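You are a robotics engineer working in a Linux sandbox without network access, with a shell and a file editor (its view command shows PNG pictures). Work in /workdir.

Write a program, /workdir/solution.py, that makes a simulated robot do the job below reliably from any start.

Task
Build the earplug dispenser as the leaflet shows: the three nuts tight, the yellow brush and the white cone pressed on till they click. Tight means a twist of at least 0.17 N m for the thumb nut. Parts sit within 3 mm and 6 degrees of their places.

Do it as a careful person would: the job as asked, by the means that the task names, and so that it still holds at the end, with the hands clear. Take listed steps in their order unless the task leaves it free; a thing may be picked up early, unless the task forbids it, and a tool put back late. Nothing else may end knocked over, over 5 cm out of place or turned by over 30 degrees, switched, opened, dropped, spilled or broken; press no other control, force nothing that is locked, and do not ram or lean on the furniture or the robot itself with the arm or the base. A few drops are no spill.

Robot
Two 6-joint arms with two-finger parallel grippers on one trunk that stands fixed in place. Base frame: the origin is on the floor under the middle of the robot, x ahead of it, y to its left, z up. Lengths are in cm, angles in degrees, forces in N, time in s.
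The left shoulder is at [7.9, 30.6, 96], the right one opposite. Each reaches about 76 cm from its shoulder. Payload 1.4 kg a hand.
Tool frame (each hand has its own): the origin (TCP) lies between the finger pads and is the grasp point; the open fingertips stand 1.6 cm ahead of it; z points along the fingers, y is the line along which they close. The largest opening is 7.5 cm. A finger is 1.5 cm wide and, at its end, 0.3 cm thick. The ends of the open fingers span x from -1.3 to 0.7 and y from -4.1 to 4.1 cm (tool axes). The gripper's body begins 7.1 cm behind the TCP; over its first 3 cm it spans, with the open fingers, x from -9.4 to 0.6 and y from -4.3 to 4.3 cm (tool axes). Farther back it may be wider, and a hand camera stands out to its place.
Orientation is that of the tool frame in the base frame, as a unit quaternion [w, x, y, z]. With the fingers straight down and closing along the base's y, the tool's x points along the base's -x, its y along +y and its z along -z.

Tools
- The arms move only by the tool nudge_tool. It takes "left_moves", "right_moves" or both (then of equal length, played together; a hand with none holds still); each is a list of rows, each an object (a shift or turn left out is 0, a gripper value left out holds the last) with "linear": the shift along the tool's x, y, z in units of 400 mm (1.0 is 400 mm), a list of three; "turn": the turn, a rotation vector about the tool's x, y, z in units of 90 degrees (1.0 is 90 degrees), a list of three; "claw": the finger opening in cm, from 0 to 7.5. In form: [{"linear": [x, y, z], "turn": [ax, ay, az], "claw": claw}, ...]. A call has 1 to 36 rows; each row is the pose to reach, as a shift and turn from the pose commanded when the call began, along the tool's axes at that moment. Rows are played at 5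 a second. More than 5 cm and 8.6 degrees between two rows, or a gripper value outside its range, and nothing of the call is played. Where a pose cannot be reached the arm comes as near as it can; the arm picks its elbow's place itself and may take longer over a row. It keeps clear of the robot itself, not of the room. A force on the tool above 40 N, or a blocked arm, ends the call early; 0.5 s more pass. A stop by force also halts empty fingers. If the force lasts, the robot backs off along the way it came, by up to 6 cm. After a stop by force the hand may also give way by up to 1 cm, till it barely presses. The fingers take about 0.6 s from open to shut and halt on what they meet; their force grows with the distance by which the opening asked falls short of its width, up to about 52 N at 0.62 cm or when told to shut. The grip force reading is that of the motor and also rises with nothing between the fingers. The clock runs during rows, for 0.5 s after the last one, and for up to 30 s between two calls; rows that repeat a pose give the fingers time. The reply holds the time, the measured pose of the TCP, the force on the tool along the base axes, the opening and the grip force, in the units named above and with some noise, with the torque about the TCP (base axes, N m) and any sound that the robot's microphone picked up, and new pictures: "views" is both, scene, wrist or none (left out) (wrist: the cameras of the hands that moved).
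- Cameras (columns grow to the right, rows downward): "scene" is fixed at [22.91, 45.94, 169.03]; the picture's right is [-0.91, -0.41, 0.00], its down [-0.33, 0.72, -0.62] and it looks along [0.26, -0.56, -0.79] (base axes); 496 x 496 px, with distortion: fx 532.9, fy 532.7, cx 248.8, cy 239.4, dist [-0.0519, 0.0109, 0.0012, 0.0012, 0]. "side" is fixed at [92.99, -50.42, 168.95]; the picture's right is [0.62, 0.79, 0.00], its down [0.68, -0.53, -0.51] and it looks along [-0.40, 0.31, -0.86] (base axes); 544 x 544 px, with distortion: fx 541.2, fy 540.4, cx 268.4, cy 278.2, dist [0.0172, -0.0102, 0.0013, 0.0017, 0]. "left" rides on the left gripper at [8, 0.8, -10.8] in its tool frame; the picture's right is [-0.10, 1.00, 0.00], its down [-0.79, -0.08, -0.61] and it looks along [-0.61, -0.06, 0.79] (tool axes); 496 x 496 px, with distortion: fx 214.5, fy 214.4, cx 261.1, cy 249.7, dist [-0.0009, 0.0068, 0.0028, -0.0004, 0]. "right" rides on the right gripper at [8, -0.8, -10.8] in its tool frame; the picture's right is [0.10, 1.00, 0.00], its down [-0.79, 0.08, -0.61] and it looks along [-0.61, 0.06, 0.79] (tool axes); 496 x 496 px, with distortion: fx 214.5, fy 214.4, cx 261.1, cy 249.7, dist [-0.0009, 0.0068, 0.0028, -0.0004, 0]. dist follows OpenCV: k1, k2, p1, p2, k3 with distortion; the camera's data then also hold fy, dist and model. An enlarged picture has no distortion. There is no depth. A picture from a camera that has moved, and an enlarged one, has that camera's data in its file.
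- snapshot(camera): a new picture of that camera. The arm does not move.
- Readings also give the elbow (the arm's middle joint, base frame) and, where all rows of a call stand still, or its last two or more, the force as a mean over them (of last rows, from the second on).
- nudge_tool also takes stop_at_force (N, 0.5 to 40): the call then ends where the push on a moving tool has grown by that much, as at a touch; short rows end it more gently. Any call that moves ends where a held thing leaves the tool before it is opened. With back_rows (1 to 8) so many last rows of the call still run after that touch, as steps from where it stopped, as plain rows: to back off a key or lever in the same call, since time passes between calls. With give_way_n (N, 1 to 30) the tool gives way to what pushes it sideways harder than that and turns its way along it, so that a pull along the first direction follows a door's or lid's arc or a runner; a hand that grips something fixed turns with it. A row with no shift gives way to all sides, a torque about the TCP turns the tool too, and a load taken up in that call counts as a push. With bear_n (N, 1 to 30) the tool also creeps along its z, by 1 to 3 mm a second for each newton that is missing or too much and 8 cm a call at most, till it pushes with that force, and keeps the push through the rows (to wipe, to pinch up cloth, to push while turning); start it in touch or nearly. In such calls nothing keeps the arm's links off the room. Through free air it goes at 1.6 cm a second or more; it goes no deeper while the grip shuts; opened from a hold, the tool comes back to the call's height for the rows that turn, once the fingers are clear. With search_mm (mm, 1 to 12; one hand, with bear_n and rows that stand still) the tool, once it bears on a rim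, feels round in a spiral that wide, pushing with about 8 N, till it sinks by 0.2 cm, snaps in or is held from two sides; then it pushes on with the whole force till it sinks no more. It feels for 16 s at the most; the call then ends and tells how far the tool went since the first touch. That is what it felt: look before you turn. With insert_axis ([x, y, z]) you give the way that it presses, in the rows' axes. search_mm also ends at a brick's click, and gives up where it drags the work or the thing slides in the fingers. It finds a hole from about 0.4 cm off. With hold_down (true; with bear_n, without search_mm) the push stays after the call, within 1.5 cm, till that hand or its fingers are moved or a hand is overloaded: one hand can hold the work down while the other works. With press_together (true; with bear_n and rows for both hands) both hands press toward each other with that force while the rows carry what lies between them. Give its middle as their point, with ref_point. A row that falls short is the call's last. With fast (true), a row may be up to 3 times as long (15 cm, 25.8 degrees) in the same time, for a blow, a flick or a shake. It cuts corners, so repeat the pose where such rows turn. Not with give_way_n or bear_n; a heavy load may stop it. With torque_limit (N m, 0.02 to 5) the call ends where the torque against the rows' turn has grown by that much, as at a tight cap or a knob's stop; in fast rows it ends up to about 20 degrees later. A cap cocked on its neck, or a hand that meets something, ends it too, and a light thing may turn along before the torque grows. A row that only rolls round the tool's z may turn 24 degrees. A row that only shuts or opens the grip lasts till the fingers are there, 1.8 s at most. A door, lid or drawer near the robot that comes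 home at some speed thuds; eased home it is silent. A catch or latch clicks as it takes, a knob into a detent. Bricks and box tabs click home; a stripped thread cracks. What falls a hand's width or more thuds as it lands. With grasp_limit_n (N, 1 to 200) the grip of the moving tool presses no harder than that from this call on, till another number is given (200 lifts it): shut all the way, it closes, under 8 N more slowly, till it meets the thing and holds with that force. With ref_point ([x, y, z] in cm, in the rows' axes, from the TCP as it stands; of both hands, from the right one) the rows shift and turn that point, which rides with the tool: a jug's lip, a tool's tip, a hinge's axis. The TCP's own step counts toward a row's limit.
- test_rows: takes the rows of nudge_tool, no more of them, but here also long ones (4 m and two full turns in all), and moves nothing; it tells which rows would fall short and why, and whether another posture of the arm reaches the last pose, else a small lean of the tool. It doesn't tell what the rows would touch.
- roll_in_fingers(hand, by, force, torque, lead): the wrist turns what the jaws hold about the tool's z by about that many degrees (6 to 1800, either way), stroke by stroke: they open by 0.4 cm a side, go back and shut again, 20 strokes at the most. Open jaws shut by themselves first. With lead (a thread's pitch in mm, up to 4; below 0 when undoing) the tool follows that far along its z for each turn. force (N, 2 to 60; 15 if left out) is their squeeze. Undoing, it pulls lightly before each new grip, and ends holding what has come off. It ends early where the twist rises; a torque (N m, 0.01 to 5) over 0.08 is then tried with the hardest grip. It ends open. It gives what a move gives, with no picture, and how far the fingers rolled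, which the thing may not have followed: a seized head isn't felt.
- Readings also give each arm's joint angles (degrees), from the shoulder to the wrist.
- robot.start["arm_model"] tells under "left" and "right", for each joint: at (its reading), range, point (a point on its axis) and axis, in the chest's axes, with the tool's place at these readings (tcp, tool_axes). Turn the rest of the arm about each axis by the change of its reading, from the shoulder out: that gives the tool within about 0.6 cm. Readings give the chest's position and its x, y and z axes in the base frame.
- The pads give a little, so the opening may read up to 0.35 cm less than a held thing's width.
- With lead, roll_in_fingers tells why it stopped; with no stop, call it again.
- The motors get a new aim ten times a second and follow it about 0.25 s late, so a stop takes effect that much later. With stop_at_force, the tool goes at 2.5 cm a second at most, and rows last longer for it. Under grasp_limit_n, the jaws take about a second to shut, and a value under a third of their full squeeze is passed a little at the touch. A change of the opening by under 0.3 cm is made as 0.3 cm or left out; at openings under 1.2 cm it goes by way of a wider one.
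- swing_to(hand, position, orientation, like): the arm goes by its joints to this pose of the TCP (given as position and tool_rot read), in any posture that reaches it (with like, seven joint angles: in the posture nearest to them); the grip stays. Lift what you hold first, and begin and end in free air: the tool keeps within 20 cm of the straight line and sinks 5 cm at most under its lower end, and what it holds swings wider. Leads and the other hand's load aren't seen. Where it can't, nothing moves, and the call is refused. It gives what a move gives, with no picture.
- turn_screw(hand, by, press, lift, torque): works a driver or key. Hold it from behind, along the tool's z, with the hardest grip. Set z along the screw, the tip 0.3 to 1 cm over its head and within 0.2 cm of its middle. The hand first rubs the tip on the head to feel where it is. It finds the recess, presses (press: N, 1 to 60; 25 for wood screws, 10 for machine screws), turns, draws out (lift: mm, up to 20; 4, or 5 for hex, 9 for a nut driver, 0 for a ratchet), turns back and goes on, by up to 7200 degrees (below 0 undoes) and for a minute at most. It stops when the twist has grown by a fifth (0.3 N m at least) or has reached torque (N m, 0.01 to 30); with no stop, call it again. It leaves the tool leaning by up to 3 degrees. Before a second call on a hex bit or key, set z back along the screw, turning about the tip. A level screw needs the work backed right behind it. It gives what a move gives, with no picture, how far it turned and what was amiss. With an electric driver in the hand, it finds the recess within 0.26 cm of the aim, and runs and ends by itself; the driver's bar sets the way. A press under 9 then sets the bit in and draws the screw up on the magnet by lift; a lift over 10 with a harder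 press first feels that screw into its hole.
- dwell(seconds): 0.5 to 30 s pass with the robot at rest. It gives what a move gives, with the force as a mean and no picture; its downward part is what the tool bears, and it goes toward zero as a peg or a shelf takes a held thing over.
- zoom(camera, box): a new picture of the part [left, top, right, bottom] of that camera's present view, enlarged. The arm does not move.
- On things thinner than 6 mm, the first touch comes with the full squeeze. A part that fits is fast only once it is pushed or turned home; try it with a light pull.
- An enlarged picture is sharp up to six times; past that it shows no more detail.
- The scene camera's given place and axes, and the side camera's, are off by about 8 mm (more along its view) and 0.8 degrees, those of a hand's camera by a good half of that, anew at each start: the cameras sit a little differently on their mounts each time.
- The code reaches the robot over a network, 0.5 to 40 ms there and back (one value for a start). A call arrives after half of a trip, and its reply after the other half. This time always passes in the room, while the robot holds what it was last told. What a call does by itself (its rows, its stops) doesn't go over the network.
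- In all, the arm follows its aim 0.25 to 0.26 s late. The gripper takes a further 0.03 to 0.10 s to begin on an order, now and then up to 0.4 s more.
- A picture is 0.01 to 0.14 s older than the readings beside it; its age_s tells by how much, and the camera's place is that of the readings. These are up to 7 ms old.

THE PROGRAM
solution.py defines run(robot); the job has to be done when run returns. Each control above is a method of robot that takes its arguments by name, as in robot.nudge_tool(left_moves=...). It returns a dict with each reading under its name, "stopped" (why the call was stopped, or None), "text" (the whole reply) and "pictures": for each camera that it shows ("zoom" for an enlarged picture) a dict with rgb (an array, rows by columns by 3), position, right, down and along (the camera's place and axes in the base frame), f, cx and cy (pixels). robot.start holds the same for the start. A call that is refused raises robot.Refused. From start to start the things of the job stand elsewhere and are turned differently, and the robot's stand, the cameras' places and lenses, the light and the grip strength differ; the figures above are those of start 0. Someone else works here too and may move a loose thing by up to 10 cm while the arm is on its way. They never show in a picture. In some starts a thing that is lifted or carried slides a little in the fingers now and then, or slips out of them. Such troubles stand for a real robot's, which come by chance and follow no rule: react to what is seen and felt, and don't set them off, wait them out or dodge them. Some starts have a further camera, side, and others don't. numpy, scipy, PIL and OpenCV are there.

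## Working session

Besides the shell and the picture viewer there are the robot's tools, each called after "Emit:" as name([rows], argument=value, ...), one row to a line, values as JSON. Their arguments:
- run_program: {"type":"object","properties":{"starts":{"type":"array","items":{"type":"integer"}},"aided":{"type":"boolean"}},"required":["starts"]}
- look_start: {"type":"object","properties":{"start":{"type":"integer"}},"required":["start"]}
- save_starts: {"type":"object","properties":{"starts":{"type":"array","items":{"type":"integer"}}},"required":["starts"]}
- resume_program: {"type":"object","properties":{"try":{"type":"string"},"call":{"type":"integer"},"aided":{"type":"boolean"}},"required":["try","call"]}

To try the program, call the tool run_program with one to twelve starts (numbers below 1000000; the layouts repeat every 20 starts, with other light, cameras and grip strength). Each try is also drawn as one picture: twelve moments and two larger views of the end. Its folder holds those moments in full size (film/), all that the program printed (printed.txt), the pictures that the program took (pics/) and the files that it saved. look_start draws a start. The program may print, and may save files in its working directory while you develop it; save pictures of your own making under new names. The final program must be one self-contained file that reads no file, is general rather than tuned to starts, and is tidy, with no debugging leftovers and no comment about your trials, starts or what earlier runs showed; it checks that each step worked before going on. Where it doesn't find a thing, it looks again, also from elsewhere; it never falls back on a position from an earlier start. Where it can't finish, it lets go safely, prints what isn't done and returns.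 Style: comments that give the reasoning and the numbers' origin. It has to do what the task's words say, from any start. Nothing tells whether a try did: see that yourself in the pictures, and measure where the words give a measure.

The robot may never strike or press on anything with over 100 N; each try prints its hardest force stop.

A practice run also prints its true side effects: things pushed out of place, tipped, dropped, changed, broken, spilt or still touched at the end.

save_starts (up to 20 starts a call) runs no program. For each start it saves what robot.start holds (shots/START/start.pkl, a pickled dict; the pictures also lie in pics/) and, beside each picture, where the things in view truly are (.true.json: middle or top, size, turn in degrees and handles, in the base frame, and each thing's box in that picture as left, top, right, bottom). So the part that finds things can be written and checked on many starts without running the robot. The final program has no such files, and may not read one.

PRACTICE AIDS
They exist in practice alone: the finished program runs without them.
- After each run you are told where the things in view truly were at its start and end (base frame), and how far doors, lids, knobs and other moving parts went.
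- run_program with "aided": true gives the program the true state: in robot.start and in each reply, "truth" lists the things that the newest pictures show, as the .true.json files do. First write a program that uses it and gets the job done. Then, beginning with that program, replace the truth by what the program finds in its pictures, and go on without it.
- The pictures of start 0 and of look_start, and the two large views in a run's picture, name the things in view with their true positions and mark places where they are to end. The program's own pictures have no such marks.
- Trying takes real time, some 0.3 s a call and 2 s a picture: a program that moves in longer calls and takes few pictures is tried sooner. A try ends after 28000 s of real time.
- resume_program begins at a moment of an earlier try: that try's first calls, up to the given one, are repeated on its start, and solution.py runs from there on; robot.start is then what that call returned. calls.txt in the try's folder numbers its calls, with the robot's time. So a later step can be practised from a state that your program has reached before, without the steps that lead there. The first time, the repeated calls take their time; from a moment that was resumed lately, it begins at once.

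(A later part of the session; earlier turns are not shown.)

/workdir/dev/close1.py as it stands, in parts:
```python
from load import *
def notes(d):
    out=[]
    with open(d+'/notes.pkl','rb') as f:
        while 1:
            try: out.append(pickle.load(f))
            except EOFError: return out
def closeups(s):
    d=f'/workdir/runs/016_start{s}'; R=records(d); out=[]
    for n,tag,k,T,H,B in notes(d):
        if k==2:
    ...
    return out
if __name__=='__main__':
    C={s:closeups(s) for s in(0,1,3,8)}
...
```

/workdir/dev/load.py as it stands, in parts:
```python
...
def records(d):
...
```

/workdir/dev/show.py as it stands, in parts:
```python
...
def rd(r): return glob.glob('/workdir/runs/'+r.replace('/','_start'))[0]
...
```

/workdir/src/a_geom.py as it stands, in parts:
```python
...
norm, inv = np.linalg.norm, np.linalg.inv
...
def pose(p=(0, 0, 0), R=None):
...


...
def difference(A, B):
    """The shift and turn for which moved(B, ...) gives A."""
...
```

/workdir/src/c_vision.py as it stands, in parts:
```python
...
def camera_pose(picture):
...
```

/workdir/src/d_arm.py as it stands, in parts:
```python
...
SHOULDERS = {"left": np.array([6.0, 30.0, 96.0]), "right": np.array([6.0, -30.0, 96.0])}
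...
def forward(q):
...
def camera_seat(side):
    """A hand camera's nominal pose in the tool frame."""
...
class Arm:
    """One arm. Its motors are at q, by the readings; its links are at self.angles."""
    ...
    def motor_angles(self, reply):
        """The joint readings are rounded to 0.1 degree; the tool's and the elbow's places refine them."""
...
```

View /tmp/a.png

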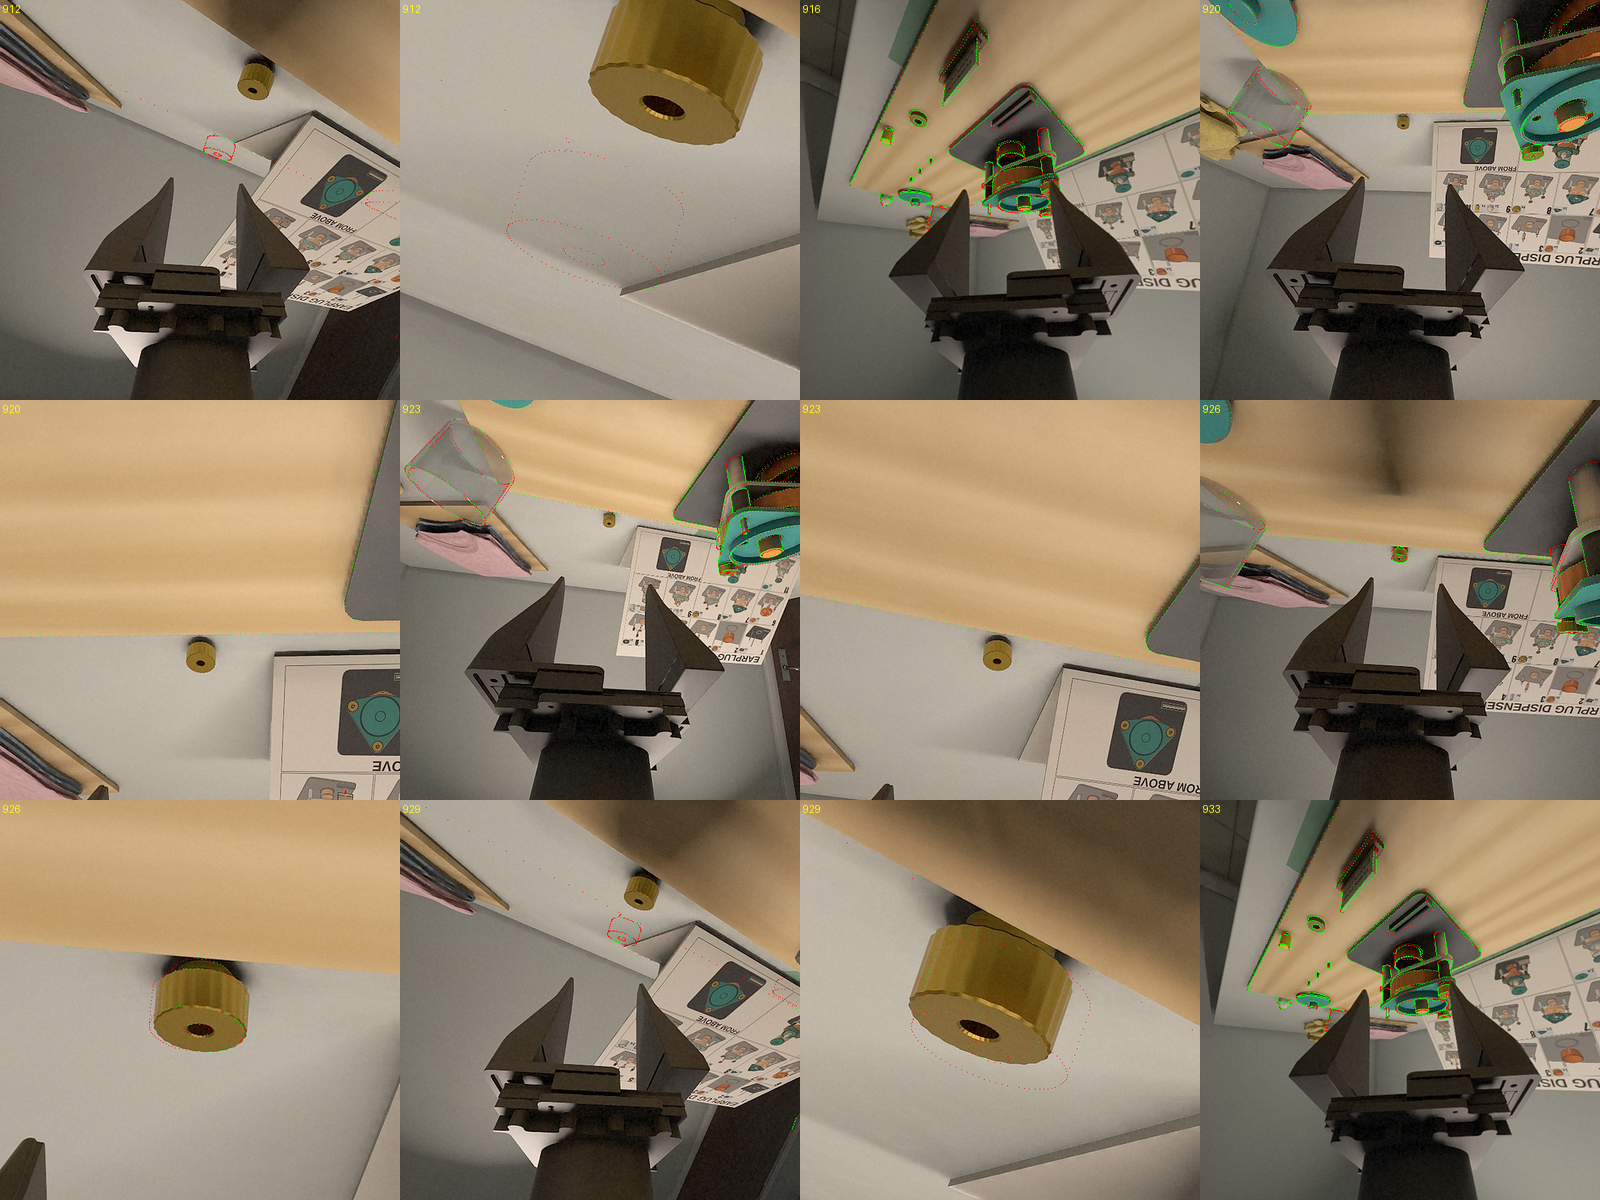

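```bash
cd /workdir/dev; cat > s_.py <<'E'
from show import *
for run in ['034/199','034/195','034/183','034/192','034/185']:
    R=records(rd(run)); last=None; out=[]
    for i,(n,k,r) in enumerate(R):
        if n!='zoom': last=r; li=i; continue
        s=k['camera']
        if s not in('left','right'): continue
        A=Arm.__new__(Arm); A.side=s; q=A.motor_angles(last)
        T=pose(SHOULDERS[s])@forward(q)@camera_seat(s); P=camera_pose(r['pictures']['zoom'])
        d=difference(P,T); out.append(norm(d[:3]))
        if norm(d[:3])>0.12: print(run,i,i-li,s,d,q)
    print(run,np.percentile(out,[50,90,99]))
E
timeout 400 python s_.py
```

```text
034/199 2 2 right [ 0.1   0.07  0.06 -0.01 -0.06 -0.01] [-5.77  6.37 10.61 74.42  0.52 -7.09]
034/199 18 1 right [ 0.11  0.07  0.05 -0.07 -0.01 -0.11] [ -4.8   40.68 -15.8   78.29   0.49   1.2 ]
034/199 20 1 right [ 0.1   0.07  0.04 -0.03 -0.04 -0.15] [ -4.81  40.71 -15.88  78.38   0.48   1.2 ]
034/199 22 1 right [ 0.09  0.07  0.05 -0.04 -0.02 -0.14] [ -4.78  40.7  -15.88  78.19   0.5    1.2 ]
034/199 24 1 right [ 0.11  0.05  0.07 -0.03 -0.04 -0.07] [-17.31  10.31  -5.7   65.17  -4.5   13.1 ]
034/199 25 2 right [ 0.11  0.06  0.07 -0.03 -0.04 -0.05] [-17.31  10.31  -5.7   65.17  -4.5   13.1 ]
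034/199 26 3 right [ 0.11  0.06  0.07 -0.03 -0.04 -0.05] [-17.31  10.31  -5.7   65.17  -4.5   13.1 ]
034/199 27 4 right [ 0.11  0.06  0.07 -0.03 -0.04 -0.05] [-17.31  10.31  -5.7   65.17  -4.5   13.1 ]
034/199 28 5 right [ 0.11  0.06  0.07 -0.03 -0.04 -0.05] [-17.31  10.31  -5.7   65.17  -4.5   13.1 ]
034/199 29 6 right [ 0.11  0.06  0.07 -0.03 -0.04 -0.05] [-17.31  10.31  -5.7   65.17  -4.5   13.1 ]
034/199 30 7 right [ 0.11  0.06  0.07 -0.03 -0.04 -0.05] [-17.31  10.31  -5.7   65.17  -4.5   13.1 ]
034/199 32 1 right [ 0.06  0.09  0.06  0.04 -0.02 -0.1 ] [  3.38  14.94  -8.96  71.92   7.49 -18.1 ]
034/199 33 2 right [ 0.06  0.09  0.06  0.03 -0.03 -0.1 ] [  3.38  14.94  -8.96  71.92   7.49 -18.1 ]
034/199 34 3 right [ 0.06  0.09  0.06  0.03 -0.03 -0.1 ] [  3.38  14.94  -8.96  71.92   7.49 -18.1 ]
034/199 35 4 right [ 0.06  0.09  0.06  0.03 -0.03 -0.1 ] [  3.38  14.94  -8.96  71.92   7.49 -18.1 ]
034/199 36 5 right [ 0.06  0.09  0.06  0.03 -0.03 -0.1 ] [  3.38  14.94  -8.96  71.92   7.49 -18.1 ]
034/199 37 6 right [ 0.06  0.09  0.06  0.03 -0.03 -0.1 ] [  3.38  14.94  -8.96  71.92   7.49 -18.1 ]
034/199 38 7 right [ 0.06  0.09  0.06  0.03 -0.03 -0.1 ] [  3.38  14.94  -8.96  71.92   7.49 -18.1 ]
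034/199 40 1 right [ 0.07  0.09  0.07 -0.01 -0.06 -0.11] [ 35.37  30.2  -29.1   74.33  -6.59  18.4 ]
034/199 41 2 right [ 0.04  0.14  0.08 -0.03 -0.09 -0.01] [ 35.37  30.2  -29.1   74.33  -6.59  18.4 ]
034/199 42 3 right [ 0.04  0.14  0.08 -0.03 -0.1  -0.  ] [ 35.37  30.2  -29.1   74.33  -6.59  18.4 ]
034/199 43 4 right [ 0.05  0.13  0.08 -0.06 -0.12  0.02] [ 35.37  30.2  -29.1   74.33  -6.59  18.4 ]
034/199 44 5 right [ 0.05  0.13  0.08 -0.06 -0.12  0.02] [ 35.37  30.2  -29.1   74.33  -6.59  18.4 ]
034/199 45 6 right [ 0.05  0.13  0.08 -0.06 -0.12  0.02] [ 35.37  30.2  -29.1   74.33  -6.59  18.4 ]
034/199 46 7 right [ 0.05  0.13  0.08 -0.06 -0.12  0.02] [ 35.37  30.2  -29.1   74.33  -6.59  18.4 ]
034/199 78 2 right [ 0.09  0.07  0.05  0.02 -0.04 -0.16] [-30.23  36.91 -13.99  57.8    9.5  -27.9 ]
034/199 80 1 right [ 0.09  0.06  0.08  0.01 -0.04 -0.11] [-15.35  43.29 -29.72  49.4   -5.3    9.2 ]
034/199 81 2 right [ 0.09  0.06  0.09  0.01 -0.04 -0.11] [-15.35  43.29 -29.72  49.4   -5.3    9.2 ]
034/199 83 1 right [ 0.12  0.04  0.07 -0.02 -0.03 -0.04] [-21.48  42.63 -28.78  48.81   7.01  -8.8 ]
034/199 84 2 right [ 0.12  0.04  0.07 -0.03 -0.03 -0.04] [-21.48  42.63 -28.78  48.81   7.01  -8.8 ]
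034/199 86 1 right [ 0.1   0.07  0.06  0.03 -0.04 -0.06] [37.44 44.52 -6.93 29.28  0.91  0.3 ]
034/199 87 2 right [ 0.1   0.07  0.06  0.03 -0.04 -0.06] [37.44 44.52 -6.93 29.28  0.91  0.3 ]
034/199 89 1 right [ 0.06  0.1   0.08 -0.01 -0.05 -0.07] [37.37 40.32 10.58 -2.11 -1.01  1.9 ]
034/199 90 2 right [ 0.06  0.1   0.07 -0.01 -0.05 -0.07] [37.37 40.32 10.58 -2.11 -1.01  1.9 ]
034/199 97 1 right [ 0.09  0.07  0.08 -0.   -0.05 -0.08] [18.48 48.44 -0.21 -0.31 -1.92  2.9 ]
034/199 98 2 right [ 0.09  0.07  0.08 -0.   -0.05 -0.08] [18.48 48.44 -0.21 -0.31 -1.92  2.9 ]
034/199 101 1 right [ 0.13  0.09  0.1   0.05 -0.01 -0.09] [18.74 49.95  0.61 -3.69 -1.98  1.21]
034/199 102 2 right [ 0.13  0.09  0.1   0.05 -0.01 -0.09] [18.74 49.95  0.61 -3.69 -1.98  1.21]
034/199 111 1 right [ 0.08  0.09  0.07  0.06 -0.03 -0.08] [18.77 49.82 -0.11 -2.3  -1.8   1.2 ]
034/199 112 2 right [ 0.08  0.09  0.06  0.07 -0.02 -0.08] [18.77 49.82 -0.11 -2.3  -1.8   1.2 ]
034/199 122 1 right [ 0.06  0.08  0.1   0.03 -0.01 -0.06] [18.69 50.1  -1.31 -0.7  -1.79  2.1 ]
034/199 123 2 right [ 0.06  0.08  0.09  0.03 -0.   -0.06] [18.69 50.1  -1.31 -0.7  -1.79  2.1 ]
034/199 134 1 right [ 0.09  0.09  0.1   0.04 -0.01 -0.1 ] [18.8  50.55 -2.3   0.29 -2.59  1.7 ]
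034/199 135 2 right [ 0.09  0.09  0.09  0.04 -0.01 -0.1 ] [18.8  50.55 -2.3   0.29 -2.59  1.7 ]
034/199 154 1 right [ 0.09  0.1   0.07  0.06 -0.01 -0.1 ] [18.81 50.49 -3.48  2.82 -2.59  2.  ]
034/199 155 2 right [ 0.09  0.1   0.07  0.06 -0.01 -0.11] [18.81 50.49 -3.48  2.82 -2.59  2.  ]
034/199 166 1 right [ 0.09  0.08  0.09 -0.01  0.   -0.03] [18.79 50.81 -4.22  2.68 -3.09  2.6 ]
034/199 167 2 right [ 0.09  0.08  0.09 -0.01  0.01 -0.03] [18.79 50.81 -4.22  2.68 -3.09  2.6 ]
034/199 172 1 right [ 0.09  0.08  0.09  0.02 -0.01 -0.11] [18.48 50.38  0.7  -2.89 -1.91  2.5 ]
034/199 173 2 right [ 0.09  0.08  0.09  0.02 -0.01 -0.11] [18.48 50.38  0.7  -2.89 -1.91  2.5 ]
034/199 176 1 right [ 0.11  0.06  0.08  0.02 -0.04 -0.06] [18.48 45.93 -0.57  2.51 -1.89  2.6 ]
034/199 177 2 right [ 0.1   0.06  0.07  0.02 -0.04 -0.06] [18.48 45.93 -0.57  2.51 -1.89  2.6 ]
034/199 179 1 right [ 0.1   0.08  0.06  0.01 -0.03 -0.03] [48.69 46.11 -8.44 29.27  1.1   0.3 ]
034/199 180 2 right [ 0.1   0.08  0.06  0.01 -0.03 -0.03] [48.69 46.11 -8.44 29.27  1.1   0.3 ]
034/199 182 1 right [ 0.06  0.09  0.07 -0.   -0.   -0.05] [ 48.41  39.67  17.48 -17.91  -1.5    1.7 ]
034/199 183 2 right [ 0.06  0.1   0.08 -0.   -0.   -0.03] [ 48.41  39.67  17.48 -17.91  -1.5    1.7 ]
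034/199 191 1 right [ 0.1   0.08  0.11 -0.03 -0.03 -0.09] [ 15.55  54.62 -32.86  17.32   0.6    0.2 ]
034/199 192 2 right [ 0.1   0.09  0.11 -0.03 -0.04 -0.09] [ 15.55  54.62 -32.86  17.32   0.6    0.2 ]
034/199 196 1 right [ 0.09  0.07  0.1   0.01 -0.03 -0.06] [ 15.44  56.47 -35.9   19.7    0.5    0.2 ]
034/199 197 2 right [ 0.09  0.08  0.1   0.02 -0.03 -0.06] [ 15.44  56.47 -35.9   19.7    0.5    0.2 ]
034/199 206 1 right [ 0.09  0.06  0.08 -0.04 -0.04 -0.04] [ 15.38  58.29 -36.41  19.09   0.5    0.6 ]
034/199 207 2 right [ 0.1   0.06  0.08 -0.05 -0.03 -0.05] [ 15.38  58.29 -36.41  19.09   0.5    0.6 ]
034/199 211 1 right [ 0.1   0.08  0.08 -0.03 -0.   -0.05] [ 15.41  62.14 -31.02   9.58   0.81   0.  ]
034/199 212 2 right [ 0.1   0.08  0.07 -0.03 -0.   -0.05] [ 15.41  62.14 -31.02   9.58   0.81   0.  ]
034/199 267 1 right [ 0.08  0.06  0.08  0.03 -0.05 -0.07] [ 40.5   46.66 -12.2   32.88   0.89  -0.6 ]
034/199 268 2 right [ 0.08  0.07  0.09  0.03 -0.06 -0.08] [ 40.5   46.66 -12.2   32.88   0.89  -0.6 ]
034/199 270 1 right [ 0.1   0.1   0.08 -0.01 -0.04 -0.08] [39.3  42.17 -0.6  10.71  1.51  0.5 ]
034/199 271 2 right [ 0.1   0.1   0.08 -0.01 -0.04 -0.08] [39.3  42.17 -0.6  10.71  1.51  0.5 ]
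034/199 278 1 right [ 0.08  0.07  0.07  0.03 -0.04 -0.08] [ 12.04  37.58 -11.91  25.81  -0.69   2.  ]
034/199 279 2 right [ 0.08  0.07  0.08  0.03 -0.04 -0.07] [ 12.04  37.58 -11.91  25.81  -0.69   2.  ]
034/199 282 1 right [ 0.11  0.08  0.08 -0.03 -0.07 -0.05] [ 11.98  38.4  -11.01  24.68  -0.41   2.1 ]
034/199 283 2 right [ 0.11  0.08  0.08 -0.03 -0.08 -0.05] [ 11.98  38.4  -11.01  24.68  -0.41   2.1 ]
034/199 294 1 right [ 0.11  0.07  0.09 -0.02 -0.05 -0.1 ] [ 12.05  39.69 -11.52  25.08  -0.91   2.4 ]
034/199 295 2 right [ 0.11  0.07  0.09 -0.02 -0.05 -0.1 ] [ 12.05  39.69 -11.52  25.08  -0.91   2.4 ]
034/199 299 1 right [ 0.08  0.07  0.06 -0.04  0.01 -0.08] [11.88 43.76 -3.2  11.1  -0.42  1.7 ]
034/199 300 2 right [ 0.08  0.07  0.06 -0.04  0.01 -0.08] [11.88 43.76 -3.2  11.1  -0.42  1.7 ]
034/199 302 1 right [ 0.09  0.08  0.1   0.02 -0.02 -0.04] [ 39.9   67.3  -34.29  16.4  -23.3   21.6 ]
034/199 303 2 right [ 0.09  0.08  0.1   0.03 -0.02 -0.04] [ 39.9   67.3  -34.29  16.4  -23.3   21.6 ]
034/199 305 1 right [ 0.07  0.08  0.1  -0.01 -0.01 -0.07] [ 33.58  69.8  -43.72  19.2   -6.61   5.5 ]
034/199 306 2 right [ 0.07  0.09  0.11  0.   -0.02 -0.07] [ 33.58  69.8  -43.72  19.2   -6.61   5.5 ]
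034/199 322 1 right [ 0.1   0.1   0.06  0.03 -0.03 -0.09] [15.01 41.02 -9.5  10.8   8.91 -5.5 ]
034/199 323 2 right [ 0.1   0.11  0.07  0.03 -0.04 -0.09] [15.01 41.02 -9.5  10.8   8.91 -5.5 ]
034/199 324 3 right [ 0.1   0.11  0.07  0.03 -0.04 -0.09] [15.01 41.02 -9.5  10.8   8.91 -5.5 ]
034/199 325 4 right [ 0.1   0.11  0.07  0.03 -0.04 -0.09] [15.01 41.02 -9.5  10.8   8.91 -5.5 ]
034/199 329 1 right [ 0.08  0.07  0.09  0.03 -0.03 -0.07] [15.05 41.69 -9.62 10.2   9.48 -6.1 ]
034/199 330 2 right [ 0.08  0.07  0.08  0.03 -0.03 -0.07] [15.05 41.69 -9.62 10.2   9.48 -6.1 ]
034/199 331 3 right [ 0.08  0.07  0.08  0.03 -0.03 -0.07] [15.05 41.69 -9.62 10.2   9.48 -6.1 ]
034/199 332 4 right [ 0.08  0.07  0.08  0.03 -0.03 -0.07] [15.05 41.69 -9.62 10.2   9.48 -6.1 ]
034/199 339 1 right [ 0.11  0.07  0.08  0.   -0.03 -0.03] [ 15.06  43.3  -10.2   10.39   9.4   -5.8 ]
034/199 340 2 right [ 0.12  0.07  0.07 -0.   -0.03 -0.03] [ 15.06  43.3  -10.2   10.39   9.4   -5.8 ]
034/199 341 3 right [ 0.12  0.07  0.07 -0.   -0.03 -0.03] [ 15.06  43.3  -10.2   10.39   9.4   -5.8 ]
034/199 342 4 right [ 0.12  0.07  0.07 -0.   -0.02 -0.03] [ 15.06  43.3  -10.2   10.39   9.4   -5.8 ]
034/199 346 1 right [ 0.07  0.1   0.06 -0.01  0.   -0.12] [14.79 43.83 -6.8   4.4  10.19 -6.1 ]
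034/199 347 2 right [ 0.07  0.1   0.06 -0.01  0.   -0.12] [14.79 43.83 -6.8   4.4  10.19 -6.1 ]
034/199 349 1 right [ 0.09  0.06  0.06 -0.03 -0.05 -0.02] [ 18.93  47.82 -17.92  57.67   1.3    0.7 ]
034/199 350 2 right [ 0.1   0.05  0.07 -0.03 -0.06 -0.02] [ 18.93  47.82 -17.92  57.67   1.3    0.7 ]
034/199 352 1 right [ 0.09  0.07  0.07 -0.04 -0.   -0.04] [ 22.    33.3   48.96 -53.81  -9.4    4.4 ]
034/199 353 2 right [ 0.09  0.07  0.08 -0.04 -0.   -0.04] [ 22.    33.3   48.96 -53.81  -9.4    4.4 ]
034/199 363 1 right [ 0.1   0.09  0.07  0.04 -0.04 -0.09] [ 12.84  51.27 -14.5   -8.9   12.21  -4.5 ]
034/199 364 2 right [ 0.1   0.09  0.08  0.04 -0.04 -0.09] [ 12.84  51.27 -14.5   -8.9   12.21  -4.5 ]
034/199 366 1 right [ 0.08  0.08  0.1   0.03 -0.02 -0.05] [ 12.73  52.69 -17.56  -4.87  12.1   -4.9 ]
034/199 367 2 right [ 0.08  0.09  0.1   0.03 -0.02 -0.04] [ 12.73  52.69 -17.56  -4.87  12.1   -4.9 ]
034/199 372 1 right [ 0.09  0.07  0.07 -0.   -0.06 -0.1 ] [ 12.76  54.05 -17.79  -4.78  12.18  -4.7 ]
034/199 373 2 right [ 0.09  0.07  0.07 -0.01 -0.06 -0.1 ] [ 12.76  54.05 -17.79  -4.78  12.18  -4.7 ]
034/199 377 1 right [ 0.09  0.09  0.05 -0.04 -0.05 -0.06] [ 12.55  54.92 -17.07  -6.9   12.79  -4.8 ]
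034/199 378 2 right [ 0.09  0.08  0.05 -0.04 -0.05 -0.07] [ 12.55  54.92 -17.07  -6.9   12.79  -4.8 ]
034/199 380 1 right [ 0.09  0.08  0.05  0.   -0.03 -0.1 ] [ -6.48  46.16 -13.41  44.79   1.22   0.41]
034/199 381 2 right [ 0.09  0.08  0.06  0.01 -0.04 -0.1 ] [ -6.48  46.16 -13.41  44.79   1.22   0.41]
034/199 383 1 right [ 0.1   0.05  0.06 -0.06 -0.02 -0.06] [ -6.63  32.81  25.61 -13.3    0.69  -0.  ]
034/199 384 2 right [ 0.1   0.05  0.07 -0.05 -0.02 -0.06] [ -6.63  32.81  25.61 -13.3    0.69  -0.  ]
034/199 391 1 right [ 0.05  0.07  0.09  0.03 -0.01 -0.11] [ 22.74  42.45 -12.78  15.6    3.    -1.5 ]
034/199 392 2 right [ 0.06  0.07  0.09  0.03 -0.02 -0.11] [ 22.74  42.45 -12.78  15.6    3.    -1.5 ]
034/199 398 1 right [ 0.08  0.1   0.07  0.03 -0.04 -0.11] [ 22.78  43.55 -12.69  14.59   2.69  -0.5 ]
034/199 399 2 right [ 0.08  0.1   0.07  0.03 -0.04 -0.11] [ 22.78  43.55 -12.69  14.59   2.69  -0.5 ]
034/199 401 1 right [ 0.07  0.09  0.06 -0.   -0.02 -0.13] [ 22.76  44.72 -12.77  14.62   2.68  -0.51]
034/199 402 2 right [ 0.08  0.09  0.07 -0.   -0.03 -0.13] [ 22.76  44.72 -12.77  14.62   2.68  -0.51]
034/199 406 1 right [ 0.09  0.09  0.06  0.04  0.   -0.05] [22.96 44.97 -9.89 10.21  2.18 -1.31]
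034/199 407 2 right [ 0.09  0.09  0.06  0.04  0.   -0.05] [22.96 44.97 -9.89 10.21  2.18 -1.31]
034/199 409 1 right [ 0.09  0.08  0.07 -0.06 -0.04 -0.09] [13.41 42.35 -8.33 53.58  1.    0.7 ]
034/199 410 2 right [ 0.09  0.08  0.07 -0.05 -0.05 -0.09] [13.41 42.35 -8.33 53.58  1.    0.7 ]
034/199 412 1 right [ 0.08  0.08  0.09  0.01 -0.02 -0.09] [12.42 23.44 35.73 -6.79  2.11 -1.1 ]
034/199 413 2 right [ 0.08  0.08  0.09  0.01 -0.03 -0.09] [12.42 23.44 35.73 -6.79  2.11 -1.1 ]
034/199 420 1 right [ 0.12  0.09  0.11  0.06 -0.01 -0.08] [ 12.08  38.68 -10.29  24.02  -0.62   1.69]
034/199 421 2 right [ 0.12  0.09  0.12  0.06 -0.02 -0.08] [ 12.08  38.68 -10.29  24.02  -0.62   1.69]
034/199 428 1 right [ 0.09  0.09  0.09  0.01 -0.02 -0.08] [12.04 39.36 -9.81 22.6  -0.39  1.  ]
034/199 429 2 right [ 0.09  0.09  0.09  0.01 -0.02 -0.08] [12.04 39.36 -9.81 22.6  -0.39  1.  ]
034/199 438 1 right [ 0.1   0.08  0.09  0.02 -0.06 -0.05] [ 12.01  40.65 -10.1   23.21  -0.4    0.7 ]
034/199 439 2 right [ 0.1   0.08  0.09  0.02 -0.07 -0.05] [ 12.01  40.65 -10.1   23.21  -0.4    0.7 ]
034/199 443 1 right [ 0.07  0.06  0.08 -0.02 -0.03 -0.05] [12.   41.06 -7.49 19.41 -0.59  1.5 ]
034/199 444 2 right [ 0.07  0.06  0.08 -0.02 -0.04 -0.05] [12.   41.06 -7.49 19.41 -0.59  1.5 ]
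034/199 518 1 right [ 0.09  0.04  0.1   0.02 -0.03 -0.03] [ -0.    52.23 -19.68  34.8    0.99   0.6 ]
034/199 519 2 right [ 0.09  0.04  0.1   0.02 -0.04 -0.03] [ -0.    52.23 -19.68  34.8    0.99   0.6 ]
034/199 521 1 right [ 0.09  0.12  0.12  0.   -0.   -0.1 ] [ -8.86  50.99  -5.81   3.69  18.89 -15.6 ]
034/199 522 2 right [ 0.09  0.12  0.12  0.   -0.01 -0.1 ] [ -8.86  50.99  -5.81   3.69  18.89 -15.6 ]
034/199 524 1 right [ 0.08  0.08  0.07 -0.02 -0.07 -0.06] [ 0.48 45.5   4.32 -2.69 12.48 -9.5 ]
034/199 525 2 right [ 0.08  0.08  0.07 -0.02 -0.07 -0.05] [ 0.48 45.5   4.32 -2.69 12.48 -9.5 ]
034/199 533 1 right [ 0.1   0.08  0.06  0.01 -0.02 -0.01] [ 12.36  43.78 -14.39  16.61   3.    -1.4 ]
034/199 534 2 right [ 0.11  0.08  0.07  0.01 -0.03 -0.01] [ 12.36  43.78 -14.39  16.61   3.    -1.4 ]
034/199 535 3 right [ 0.11  0.08  0.07  0.01 -0.03 -0.01] [ 12.36  43.78 -14.39  16.61   3.    -1.4 ]
034/199 536 4 right [ 0.11  0.08  0.07  0.01 -0.03 -0.01] [ 12.36  43.78 -14.39  16.61   3.    -1.4 ]
034/199 542 1 right [ 0.09  0.05  0.08  0.02 -0.03 -0.09] [ 13.05  44.06 -12.51  13.79   1.41  -2.1 ]
034/199 543 2 right [ 0.1   0.06  0.08  0.02 -0.04 -0.09] [ 13.05  44.06 -12.51  13.79   1.41  -2.1 ]
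034/199 544 3 right [ 0.1   0.06  0.08  0.02 -0.04 -0.09] [ 13.05  44.06 -12.51  13.79   1.41  -2.1 ]
034/199 545 4 right [ 0.1   0.06  0.08  0.02 -0.04 -0.09] [ 13.05  44.06 -12.51  13.79   1.41  -2.1 ]
034/199 561 1 right [ 0.09  0.06  0.07  0.04 -0.02 -0.12] [ 13.12  44.48 -13.57  15.58   1.59  -2.3 ]
034/199 562 2 right [ 0.09  0.07  0.07  0.04 -0.02 -0.12] [ 13.12  44.48 -13.57  15.58   1.59  -2.3 ]
034/199 563 3 right [ 0.09  0.07  0.07  0.04 -0.02 -0.12] [ 13.12  44.48 -13.57  15.58   1.59  -2.3 ]
034/199 564 4 right [ 0.09  0.07  0.07  0.04 -0.02 -0.12] [ 13.12  44.48 -13.57  15.58   1.59  -2.3 ]
034/199 570 1 right [ 0.09  0.08  0.07  0.03 -0.04 -0.03] [ 13.27  45.69 -13.72  15.78   1.09  -2.6 ]
034/199 571 2 right [ 0.09  0.08  0.06  0.03 -0.03 -0.03] [ 13.27  45.69 -13.72  15.78   1.09  -2.6 ]
034/199 572 3 right [ 0.09  0.08  0.06  0.03 -0.03 -0.03] [ 13.27  45.69 -13.72  15.78   1.09  -2.6 ]
< truncated lines 152-1041 >
...0.08 -0.07] [18.83 27.19 -3.17  7.02 -1.59  4.1 ]
034/192 [0.16 0.18 0.2 ]
034/185 2 2 right [-0.04 -0.09  0.09 -0.01 -0.06 -0.05] [-52.87   1.65  15.52  71.5   -0.18 -52.  ]
034/185 18 1 right [-0.02 -0.1   0.07  0.03 -0.05 -0.05] [ -5.77  40.87 -16.31  77.1    1.1    1.3 ]
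034/185 24 1 right [-0.   -0.11  0.08 -0.02 -0.01 -0.04] [-17.07  14.94 -13.27  68.4   -5.28  13.91]
034/185 25 2 right [-0.   -0.11  0.08 -0.02 -0.   -0.03] [-17.07  14.94 -13.27  68.4   -5.28  13.91]
034/185 26 3 right [-0.   -0.11  0.08 -0.02 -0.   -0.03] [-17.07  14.94 -13.27  68.4   -5.28  13.91]
034/185 27 4 right [-0.   -0.11  0.08 -0.02 -0.   -0.03] [-17.07  14.94 -13.27  68.4   -5.28  13.91]
034/185 28 5 right [-0.   -0.11  0.08 -0.02 -0.   -0.03] [-17.07  14.94 -13.27  68.4   -5.28  13.91]
034/185 29 6 right [-0.   -0.11  0.08 -0.02 -0.   -0.03] [-17.07  14.94 -13.27  68.4   -5.28  13.91]
034/185 30 7 right [-0.   -0.11  0.08 -0.02 -0.   -0.03] [-17.07  14.94 -13.27  68.4   -5.28  13.91]
034/185 41 2 right [-0.   -0.08  0.1   0.05 -0.07 -0.07] [ 38.68  26.39 -25.59  68.68  -8.82  14.1 ]
034/185 42 3 right [-0.   -0.08  0.1   0.05 -0.07 -0.07] [ 38.68  26.39 -25.59  68.68  -8.82  14.1 ]
034/185 43 4 right [-0.   -0.08  0.1   0.05 -0.07 -0.07] [ 38.68  26.39 -25.59  68.68  -8.82  14.1 ]
034/185 44 5 right [-0.   -0.08  0.1   0.05 -0.07 -0.07] [ 38.68  26.39 -25.59  68.68  -8.82  14.1 ]
034/185 45 6 right [-0.   -0.08  0.1   0.05 -0.07 -0.07] [ 38.68  26.39 -25.59  68.68  -8.82  14.1 ]
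034/185 46 7 right [-0.   -0.08  0.1   0.05 -0.07 -0.07] [ 38.68  26.39 -25.59  68.68  -8.82  14.1 ]
034/185 74 1 right [ 0.   -0.11  0.06  0.02 -0.03 -0.05] [ -5.3   27.18  -3.69  51.92 -10.1   24.2 ]
034/185 75 2 right [ 0.   -0.11  0.06  0.02 -0.03 -0.05] [ -5.3   27.18  -3.69  51.92 -10.1   24.2 ]
034/185 77 1 right [ 0.01 -0.08  0.12 -0.04 -0.05  0.02] [-11.78  40.51 -27.48  71.08   1.81 -30.2 ]
034/185 78 2 right [ 0.01 -0.08  0.12 -0.04 -0.05  0.02] [-11.78  40.51 -27.48  71.08   1.81 -30.2 ]
034/185 80 1 right [-0.01 -0.14  0.08  0.02 -0.06 -0.07] [ -9.47  39.85 -32.4   58.68 -16.4   24.9 ]
034/185 81 2 right [-0.02 -0.15  0.08  0.02 -0.06 -0.06] [ -9.47  39.85 -32.4   58.68 -16.4   24.9 ]
034/185 83 1 right [ 0.02 -0.1   0.1  -0.05 -0.05 -0.01] [-19.59  37.69 -29.8   57.7    2.71 -13.6 ]
034/185 84 2 right [ 0.02 -0.11  0.09 -0.05 -0.05 -0.02] [-19.59  37.69 -29.8   57.7    2.71 -13.6 ]
034/185 89 1 right [-0.02 -0.11  0.1  -0.04 -0.06 -0.02] [39.39 41.51 -0.52 13.19  0.19 -5.5 ]
034/185 90 2 right [-0.02 -0.11  0.1  -0.04 -0.06 -0.03] [39.39 41.51 -0.52 13.19  0.19 -5.5 ]
034/185 97 1 right [ 0.01 -0.1   0.07  0.01 -0.06  0.01] [19.47 49.01 -9.9  14.81 -0.4  -5.4 ]
034/185 124 1 right [-0.02 -0.1   0.09 -0.02 -0.03 -0.04] [ 19.46  47.58 -11.33  16.8    0.28  -5.71]
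034/185 125 2 right [-0.02 -0.1   0.09 -0.02 -0.02 -0.05] [ 19.46  47.58 -11.33  16.8    0.28  -5.71]
034/185 127 1 right [-0.04 -0.07  0.12 -0.02 -0.05 -0.04] [ 54.39  49.08 -17.4   28.5   -0.6   -3.9 ]
034/185 128 2 right [-0.03 -0.07  0.12 -0.01 -0.05 -0.04] [ 54.39  49.08 -17.4   28.5   -0.6   -3.9 ]
034/185 130 1 right [-0.03 -0.08  0.1  -0.02 -0.06  0.02] [ 52.87  42.03  10.92 -20.29   0.29  -5.  ]
034/185 131 2 right [-0.02 -0.08  0.11 -0.02 -0.06  0.02] [ 52.87  42.03  10.92 -20.29   0.29  -5.  ]
034/185 138 1 right [ 0.   -0.1   0.1  -0.01 -0.06 -0.02] [ 17.41  47.83 -21.52   6.69  -2.41  -3.9 ]
034/185 139 2 right [ 0.   -0.12  0.11 -0.01 -0.06 -0.02] [ 17.41  47.83 -21.52   6.69  -2.41  -3.9 ]
034/185 141 1 right [ 0.02 -0.06  0.11  0.01 -0.08 -0.01] [ 17.29  49.11 -22.98   7.92  -2.39  -4.  ]
034/185 142 2 right [ 0.02 -0.05  0.11  0.02 -0.08 -0.01] [ 17.29  49.11 -22.98   7.92  -2.39  -4.  ]
034/185 166 1 right [-0.03 -0.08  0.11 -0.02 -0.07  0.  ] [ 54.94  50.69 -13.63   1.49  -2.1   -3.1 ]
034/185 167 2 right [-0.03 -0.08  0.11 -0.03 -0.07  0.01] [ 54.94  50.69 -13.63   1.49  -2.1   -3.1 ]
034/185 177 1 right [-0.02 -0.09  0.09  0.01 -0.01 -0.1 ] [24.88 36.55 -6.1   7.51 -0.31 -5.2 ]
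034/185 178 2 right [-0.02 -0.09  0.1   0.01 -0.01 -0.1 ] [24.88 36.55 -6.1   7.51 -0.31 -5.2 ]
034/185 183 1 right [-0.01 -0.1   0.08 -0.01 -0.07 -0.06] [25.12 37.99 -7.72  9.18 -0.59 -5.4 ]
034/185 184 2 right [-0.   -0.13  0.08 -0.01 -0.06 -0.1 ] [25.12 37.99 -7.72  9.18 -0.59 -5.4 ]
034/185 191 1 right [-0.01 -0.1   0.1   0.02 -0.01 -0.04] [25.15 39.35 -7.84  9.08 -0.19 -5.5 ]
034/185 192 2 right [-0.01 -0.1   0.09  0.01 -0.   -0.04] [25.15 39.35 -7.84  9.08 -0.19 -5.5 ]
034/185 213 1 right [-0.01 -0.09  0.1  -0.07 -0.06 -0.05] [ 12.6   25.62  16.29 -10.51   1.91  -6.3 ]
034/185 214 2 right [-0.01 -0.08  0.1  -0.07 -0.06 -0.05] [ 12.6   25.62  16.29 -10.51   1.91  -6.3 ]
034/185 234 1 right [-0.01 -0.1   0.09 -0.04 -0.02 -0.02] [ 12.84  35.87  19.7  -22.7    1.21  -6.5 ]
034/185 235 2 right [-0.02 -0.08  0.09 -0.05 -0.02 -0.  ] [ 12.84  35.87  19.7  -22.7    1.21  -6.5 ]
034/185 237 1 right [ 0.01 -0.08  0.11 -0.02  0.   -0.01] [ 35.85  61.01 -31.39  17.7   -1.22  -3.81]
034/185 238 2 right [ 0.02 -0.08  0.12 -0.01 -0.   -0.02] [ 35.85  61.01 -31.39  17.7   -1.22  -3.81]
034/185 240 1 right [-0.02 -0.08  0.1   0.01 -0.02 -0.02] [ 36.12  62.12 -32.12   6.29  -9.48   2.01]
034/185 241 2 right [-0.01 -0.09  0.11  0.01 -0.02 -0.03] [ 36.12  62.12 -32.12   6.29  -9.48   2.01]
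034/185 249 2 right [-0.02 -0.09  0.09 -0.02 -0.06 -0.06] [17.28 35.84 -1.21  1.69  6.   -9.6 ]
034/185 250 3 right [-0.02 -0.09  0.09 -0.02 -0.06 -0.06] [17.28 35.84 -1.21  1.69  6.   -9.6 ]
034/185 251 4 right [-0.02 -0.09  0.09 -0.02 -0.06 -0.06] [17.28 35.84 -1.21  1.69  6.   -9.6 ]
034/185 257 1 right [-0.02 -0.11  0.11 -0.07 -0.05 -0.01] [ 17.53  36.54  -0.87   0.61   4.41 -10.1 ]
034/185 258 2 right [-0.02 -0.1   0.11 -0.07 -0.05 -0.01] [ 17.53  36.54  -0.87   0.61   4.41 -10.1 ]
034/185 259 3 right [-0.02 -0.1   0.11 -0.07 -0.05 -0.01] [ 17.53  36.54  -0.87   0.61   4.41 -10.1 ]
034/185 260 4 right [-0.02 -0.1   0.11 -0.07 -0.05 -0.01] [ 17.53  36.54  -0.87   0.61   4.41 -10.1 ]
034/185 280 1 right [-0.02 -0.09  0.09 -0.01 -0.06 -0.05] [-0.07 33.54  4.37 43.55 -1.1  -3.9 ]
034/185 281 2 right [-0.02 -0.09  0.09 -0.01 -0.07 -0.05] [-0.07 33.54  4.37 43.55 -1.1  -3.9 ]
034/185 293 1 right [ 0.02 -0.08  0.1  -0.   -0.07 -0.01] [ 17.28  46.91 -14.61  -2.91  -2.6   -3.7 ]
034/185 294 2 right [ 0.02 -0.08  0.11 -0.   -0.08 -0.  ] [ 17.28  46.91 -14.61  -2.91  -2.6   -3.7 ]
034/185 298 1 right [ 0.01 -0.09  0.08 -0.01 -0.05  0.03] [ 17.41  48.51 -16.23  -1.31  -2.79  -3.4 ]
034/185 299 2 right [ 0.01 -0.09  0.08 -0.01 -0.06  0.03] [ 17.41  48.51 -16.23  -1.31  -2.79  -3.4 ]
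034/185 312 1 right [-0.01 -0.13  0.07 -0.04 -0.09 -0.03] [ -4.92  43.83 -13.13  50.39  -1.13  -4.01]
034/185 313 2 right [-0.01 -0.15  0.08 -0.04 -0.09 -0.04] [ -4.92  43.83 -13.13  50.39  -1.13  -4.01]
034/185 315 1 right [ 0.   -0.09  0.09 -0.01 -0.03 -0.08] [ -5.79  24.11  35.01 -14.9   -2.    -4.5 ]
034/185 316 2 right [ 0.   -0.09  0.09 -0.01 -0.03 -0.08] [ -5.79  24.11  35.01 -14.9   -2.    -4.5 ]
034/185 330 2 right [-0.03 -0.08  0.09 -0.03 -0.04 -0.01] [25.19 39.58 -7.87  9.13 -0.7  -4.4 ]
034/185 337 1 right [ 0.   -0.1   0.1  -0.04 -0.05 -0.01] [25.2  40.76 -7.9   9.1  -0.6  -4.1 ]
034/185 338 2 right [ 0.   -0.1   0.1  -0.04 -0.06 -0.01] [25.2  40.76 -7.9   9.1  -0.6  -4.1 ]
034/185 347 1 right [-0.   -0.09  0.09 -0.01 -0.07  0.01] [  8.53  58.88 -32.32  23.9   -1.91  -4.3 ]
034/185 348 2 right [ 0.01 -0.09  0.1  -0.01 -0.08  0.02] [  8.53  58.88 -32.32  23.9   -1.91  -4.3 ]
034/185 350 1 right [-0.02 -0.08  0.11 -0.02 -0.03  0.02] [  8.32  71.55 -46.11  11.39  -3.09  -3.3 ]
034/185 351 2 right [-0.02 -0.08  0.12 -0.02 -0.04  0.02] [  8.32  71.55 -46.11  11.39  -3.09  -3.3 ]
034/185 365 1 right [ 0.01 -0.08  0.09 -0.06 -0.04 -0.04] [13.03 29.82  9.63 -1.49  0.91 -7.  ]
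034/185 388 1 right [-0.04 -0.06  0.1   0.02 -0.07  0.02] [ 18.71  38.07   5.46 -10.12   0.79  -6.  ]
034/185 389 2 right [-0.04 -0.06  0.1   0.01 -0.07  0.02] [ 18.71  38.07   5.46 -10.12   0.79  -6.  ]
034/185 395 1 right [-0.02 -0.07  0.1  -0.02 -0.04 -0.04] [ 18.73  39.49   5.43 -10.78  -0.28  -5.79]
034/185 396 2 right [-0.02 -0.07  0.11 -0.01 -0.05 -0.04] [ 18.73  39.49   5.43 -10.78  -0.28  -5.79]
034/185 403 1 right [-0.   -0.08  0.11 -0.02 -0.08 -0.05] [ 18.56  40.95   5.21 -10.69  -0.1   -4.6 ]
034/185 404 2 right [-0.   -0.08  0.11 -0.02 -0.08 -0.05] [ 18.56  40.95   5.21 -10.69  -0.1   -4.6 ]
034/185 410 1 right [-0.01 -0.09  0.1  -0.02 -0.1  -0.01] [ 18.34  40.01   6.71 -12.79   0.91  -5.7 ]
034/185 411 2 right [-0.01 -0.09  0.1  -0.02 -0.1  -0.02] [ 18.34  40.01   6.71 -12.79   0.91  -5.7 ]
034/185 459 1 right [ 0.   -0.08  0.11 -0.04 -0.06 -0.07] [ 24.11  41.35 -14.52  16.98  -6.79   1.3 ]
034/185 460 2 right [ 0.   -0.08  0.12 -0.03 -0.07 -0.07] [ 24.11  41.35 -14.52  16.98  -6.79   1.3 ]
034/185 461 3 right [ 0.   -0.08  0.12 -0.03 -0.07 -0.07] [ 24.11  41.35 -14.52  16.98  -6.79   1.3 ]
034/185 462 4 right [ 0.   -0.08  0.12 -0.03 -0.07 -0.07] [ 24.11  41.35 -14.52  16.98  -6.79   1.3 ]
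034/185 466 1 right [-0.02 -0.06  0.11 -0.06 -0.05 -0.04] [ 24.17  42.29 -13.19  15.    -6.82   2.9 ]
034/185 467 2 right [-0.02 -0.06  0.11 -0.06 -0.06 -0.04] [ 24.17  42.29 -13.19  15.    -6.82   2.9 ]
034/185 468 3 right [-0.02 -0.06  0.11 -0.06 -0.06 -0.04] [ 24.17  42.29 -13.19  15.    -6.82   2.9 ]
034/185 469 4 right [-0.02 -0.06  0.11 -0.06 -0.06 -0.04] [ 24.17  42.29 -13.19  15.    -6.82   2.9 ]
034/185 475 1 right [ 0.03 -0.09  0.1   0.   -0.07 -0.06] [ 24.27  43.72 -13.18  15.11  -6.9    2.3 ]
034/185 476 2 right [ 0.02 -0.09  0.09 -0.01 -0.06 -0.06] [ 24.27  43.72 -13.18  15.11  -6.9    2.3 ]
034/185 477 3 right [ 0.02 -0.09  0.09 -0.01 -0.06 -0.06] [ 24.27  43.72 -13.18  15.11  -6.9    2.3 ]
034/185 478 4 right [ 0.02 -0.09  0.09 -0.01 -0.06 -0.05] [ 24.27  43.72 -13.18  15.11  -6.9    2.3 ]
034/185 488 1 right [ 0.02 -0.08  0.1   0.05 -0.09 -0.03] [ -5.92  22.15  62.72 -54.    -3.62  -4.21]
034/185 489 2 right [ 0.02 -0.08  0.1   0.04 -0.1  -0.03] [ -5.92  22.15  62.72 -54.    -3.62  -4.21]
034/185 503 2 right [ 0.   -0.07  0.1   0.   -0.06 -0.08] [ 17.23  48.3  -14.99  -3.01  -2.29  -3.6 ]
034/185 509 1 right [ 0.   -0.1   0.08 -0.02 -0.04  0.02] [ 17.28  49.31 -15.82  -2.02  -2.39  -3.5 ]
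034/185 510 2 right [ 0.   -0.1   0.08 -0.02 -0.04  0.02] [ 17.28  49.31 -15.82  -2.02  -2.39  -3.5 ]
034/185 517 1 right [-0.01 -0.08  0.11 -0.04 -0.05  0.01] [ 17.09  48.1  -17.81   1.8   -2.01  -3.5 ]
034/185 518 2 right [-0.02 -0.08  0.11 -0.04 -0.05  0.01] [ 17.09  48.1  -17.81   1.8   -2.01  -3.5 ]
034/185 520 1 right [-0.02 -0.07  0.11 -0.05 -0.05 -0.  ] [ 17.24  50.27 -20.42   3.98  -2.71  -3.8 ]
034/185 521 2 right [-0.01 -0.07  0.12 -0.04 -0.07 -0.  ] [ 17.24  50.27 -20.42   3.98  -2.71  -3.8 ]
034/185 581 1 right [ 0.   -0.08  0.09  0.02 -0.06 -0.05] [ 17.36  50.1  -20.11   3.69  -2.9   -3.6 ]
034/185 582 2 right [ 0.   -0.08  0.1   0.02 -0.06 -0.05] [ 17.36  50.1  -20.11   3.69  -2.9   -3.6 ]
034/185 601 1 right [-0.   -0.07  0.12 -0.01 -0.03 -0.06] [ 17.47  50.39 -19.95   3.17  -2.9   -3.6 ]
034/185 602 2 right [ 0.01 -0.1   0.12 -0.01 -0.04 -0.09] [ 17.47  50.39 -19.95   3.17  -2.9   -3.6 ]
034/185 631 2 right [-0.02 -0.04  0.11 -0.01 -0.03 -0.05] [ 17.23  50.59 -20.17   3.22  -2.58  -3.5 ]
034/185 639 1 right [-0.   -0.1   0.11 -0.02 -0.03 -0.01] [ 17.29  50.38 -19.79   3.31  -2.99  -3.7 ]
034/185 640 2 right [-0.   -0.1   0.12 -0.02 -0.05 -0.  ] [ 17.29  50.38 -19.79   3.31  -2.99  -3.7 ]
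034/185 789 1 right [-0.01 -0.1   0.11  0.06 -0.09 -0.02] [ 48.13  42.97  56.63 -67.22 -78.78  49.01]
034/185 790 2 right [-0.06 -0.14  0.1   0.02 -0.04 -0.01] [ 48.13  42.97  56.63 -67.22 -78.78  49.01]
034/185 799 1 right [-0.01 -0.08  0.1   0.02 -0.02 -0.03] [ 12.88  43.48 -23.63  38.49   0.59  -7.  ]
034/185 800 2 right [-0.01 -0.09  0.11  0.04 -0.04 -0.05] [ 12.88  43.48 -23.63  38.49   0.59  -7.  ]
034/185 818 1 right [-0.01 -0.1   0.1  -0.03 -0.07 -0.09] [ 12.98  47.39 -26.93  40.76   0.6   -6.4 ]
034/185 819 2 right [-0.01 -0.1   0.09 -0.03 -0.07 -0.09] [ 12.98  47.39 -26.93  40.76   0.6   -6.4 ]
034/185 826 1 right [-0.01 -0.09  0.07  0.    0.   -0.01] [13.12 29.69 12.68 -6.7   0.81 -6.2 ]
034/185 827 2 right [-0.   -0.1   0.08 -0.01 -0.01 -0.03] [13.12 29.69 12.68 -6.7   0.81 -6.2 ]
034/185 844 1 right [ 0.   -0.07  0.1   0.02 -0.05 -0.02] [12.99 29.82 12.81 -6.81  0.8  -6.3 ]
034/185 845 2 right [ 0.   -0.07  0.1   0.02 -0.05 -0.02] [12.99 29.82 12.81 -6.81  0.8  -6.3 ]
034/185 895 2 right [-0.02 -0.07  0.1  -0.01 -0.07 -0.02] [12.53 30.21 13.38 -7.91  1.31 -6.8 ]
034/185 913 2 right [ 0.   -0.06  0.11  0.05 -0.07 -0.05] [ 16.2   43.59 -13.84  14.77  -0.89  -5.1 ]
034/185 919 1 right [-0.01 -0.11  0.08 -0.03 -0.01 -0.02] [ 16.21  44.88 -13.93  14.78  -0.91  -4.4 ]
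034/185 920 2 right [-0.   -0.1   0.08 -0.04 -0.01 -0.02] [ 16.21  44.88 -13.93  14.78  -0.91  -4.4 ]
034/185 925 1 right [ 0.   -0.11  0.08 -0.01 -0.07 -0.  ] [ 16.11  42.55 -17.12  19.89  -0.89  -4.4 ]
034/185 926 2 right [ 0.   -0.1   0.08 -0.01 -0.07 -0.01] [ 16.11  42.55 -17.12  19.89  -0.89  -4.4 ]
034/185 928 1 right [ 0.02 -0.1   0.08  0.01 -0.1  -0.05] [-10.56  49.09 -21.68  53.83  -1.6   -4.1 ]
034/185 929 2 right [ 0.02 -0.1   0.09  0.01 -0.11 -0.05] [-10.56  49.09 -21.68  53.83  -1.6   -4.1 ]
034/185 939 1 right [ 0.01 -0.08  0.09 -0.04 -0.09 -0.03] [ 22.01  43.11 -17.02  22.57 -15.68  10.61]
034/185 940 2 right [ 0.01 -0.07  0.11 -0.03 -0.11 -0.02] [ 22.01  43.11 -17.02  22.57 -15.68  10.61]
034/185 989 1 right [ 0.   -0.1   0.09 -0.02 -0.02 -0.05] [-17.2   43.14 -17.92  36.41  -2.02  -4.  ]
034/185 990 2 right [ 0.   -0.1   0.1  -0.02 -0.03 -0.04] [-17.2   43.14 -17.92  36.41  -2.02  -4.  ]
034/185 1009 1 right [ 0.   -0.07  0.13 -0.   -0.06 -0.01] [ 22.81  36.58 -13.32  16.68  -3.71  -1.4 ]
034/185 1010 2 right [ 0.   -0.07  0.13 -0.   -0.06 -0.01] [ 22.81  36.58 -13.32  16.68  -3.71  -1.4 ]
034/185 1025 1 right [ 0.01 -0.09  0.08 -0.02 -0.09 -0.04] [-30.8   38.38  -1.4   44.49  -1.7   -4.5 ]
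034/185 1026 2 right [ 0.02 -0.09  0.08 -0.02 -0.1  -0.04] [-30.8   38.38  -1.4   44.49  -1.7   -4.5 ]
034/185 1028 1 right [ 0.02 -0.13  0.1  -0.04 -0.03 -0.02] [-33.55  20.3   42.55 -18.77   0.09   3.3 ]
034/185 1029 2 right [ 0.02 -0.13  0.1  -0.04 -0.03 -0.02] [-33.55  20.3   42.55 -18.77   0.09   3.3 ]
034/185 1036 1 right [ 0.02 -0.09  0.1  -0.05 -0.07 -0.04] [ 18.1   33.38 -13.12  17.1    1.21  -6.1 ]
034/185 1037 2 right [ 0.02 -0.09  0.1  -0.05 -0.07 -0.05] [ 18.1   33.38 -13.12  17.1    1.21  -6.1 ]
034/185 1044 1 right [ 0.01 -0.06  0.11  0.02 -0.09 -0.05] [ 18.58  35.18 -11.88  16.02   0.29  -6.2 ]
034/185 1045 2 right [ 0.02 -0.06  0.12  0.02 -0.11 -0.05] [ 18.58  35.18 -11.88  16.02   0.29  -6.2 ]
034/185 1050 1 right [ 0.   -0.1   0.1   0.   -0.08 -0.08] [ 18.51  32.83 -15.11  19.89   0.5   -6.5 ]
034/185 1051 2 right [ 0.01 -0.11  0.09  0.   -0.08 -0.09] [ 18.51  32.83 -15.11  19.89   0.5   -6.5 ]
034/185 [0.12 0.14 0.16]
```

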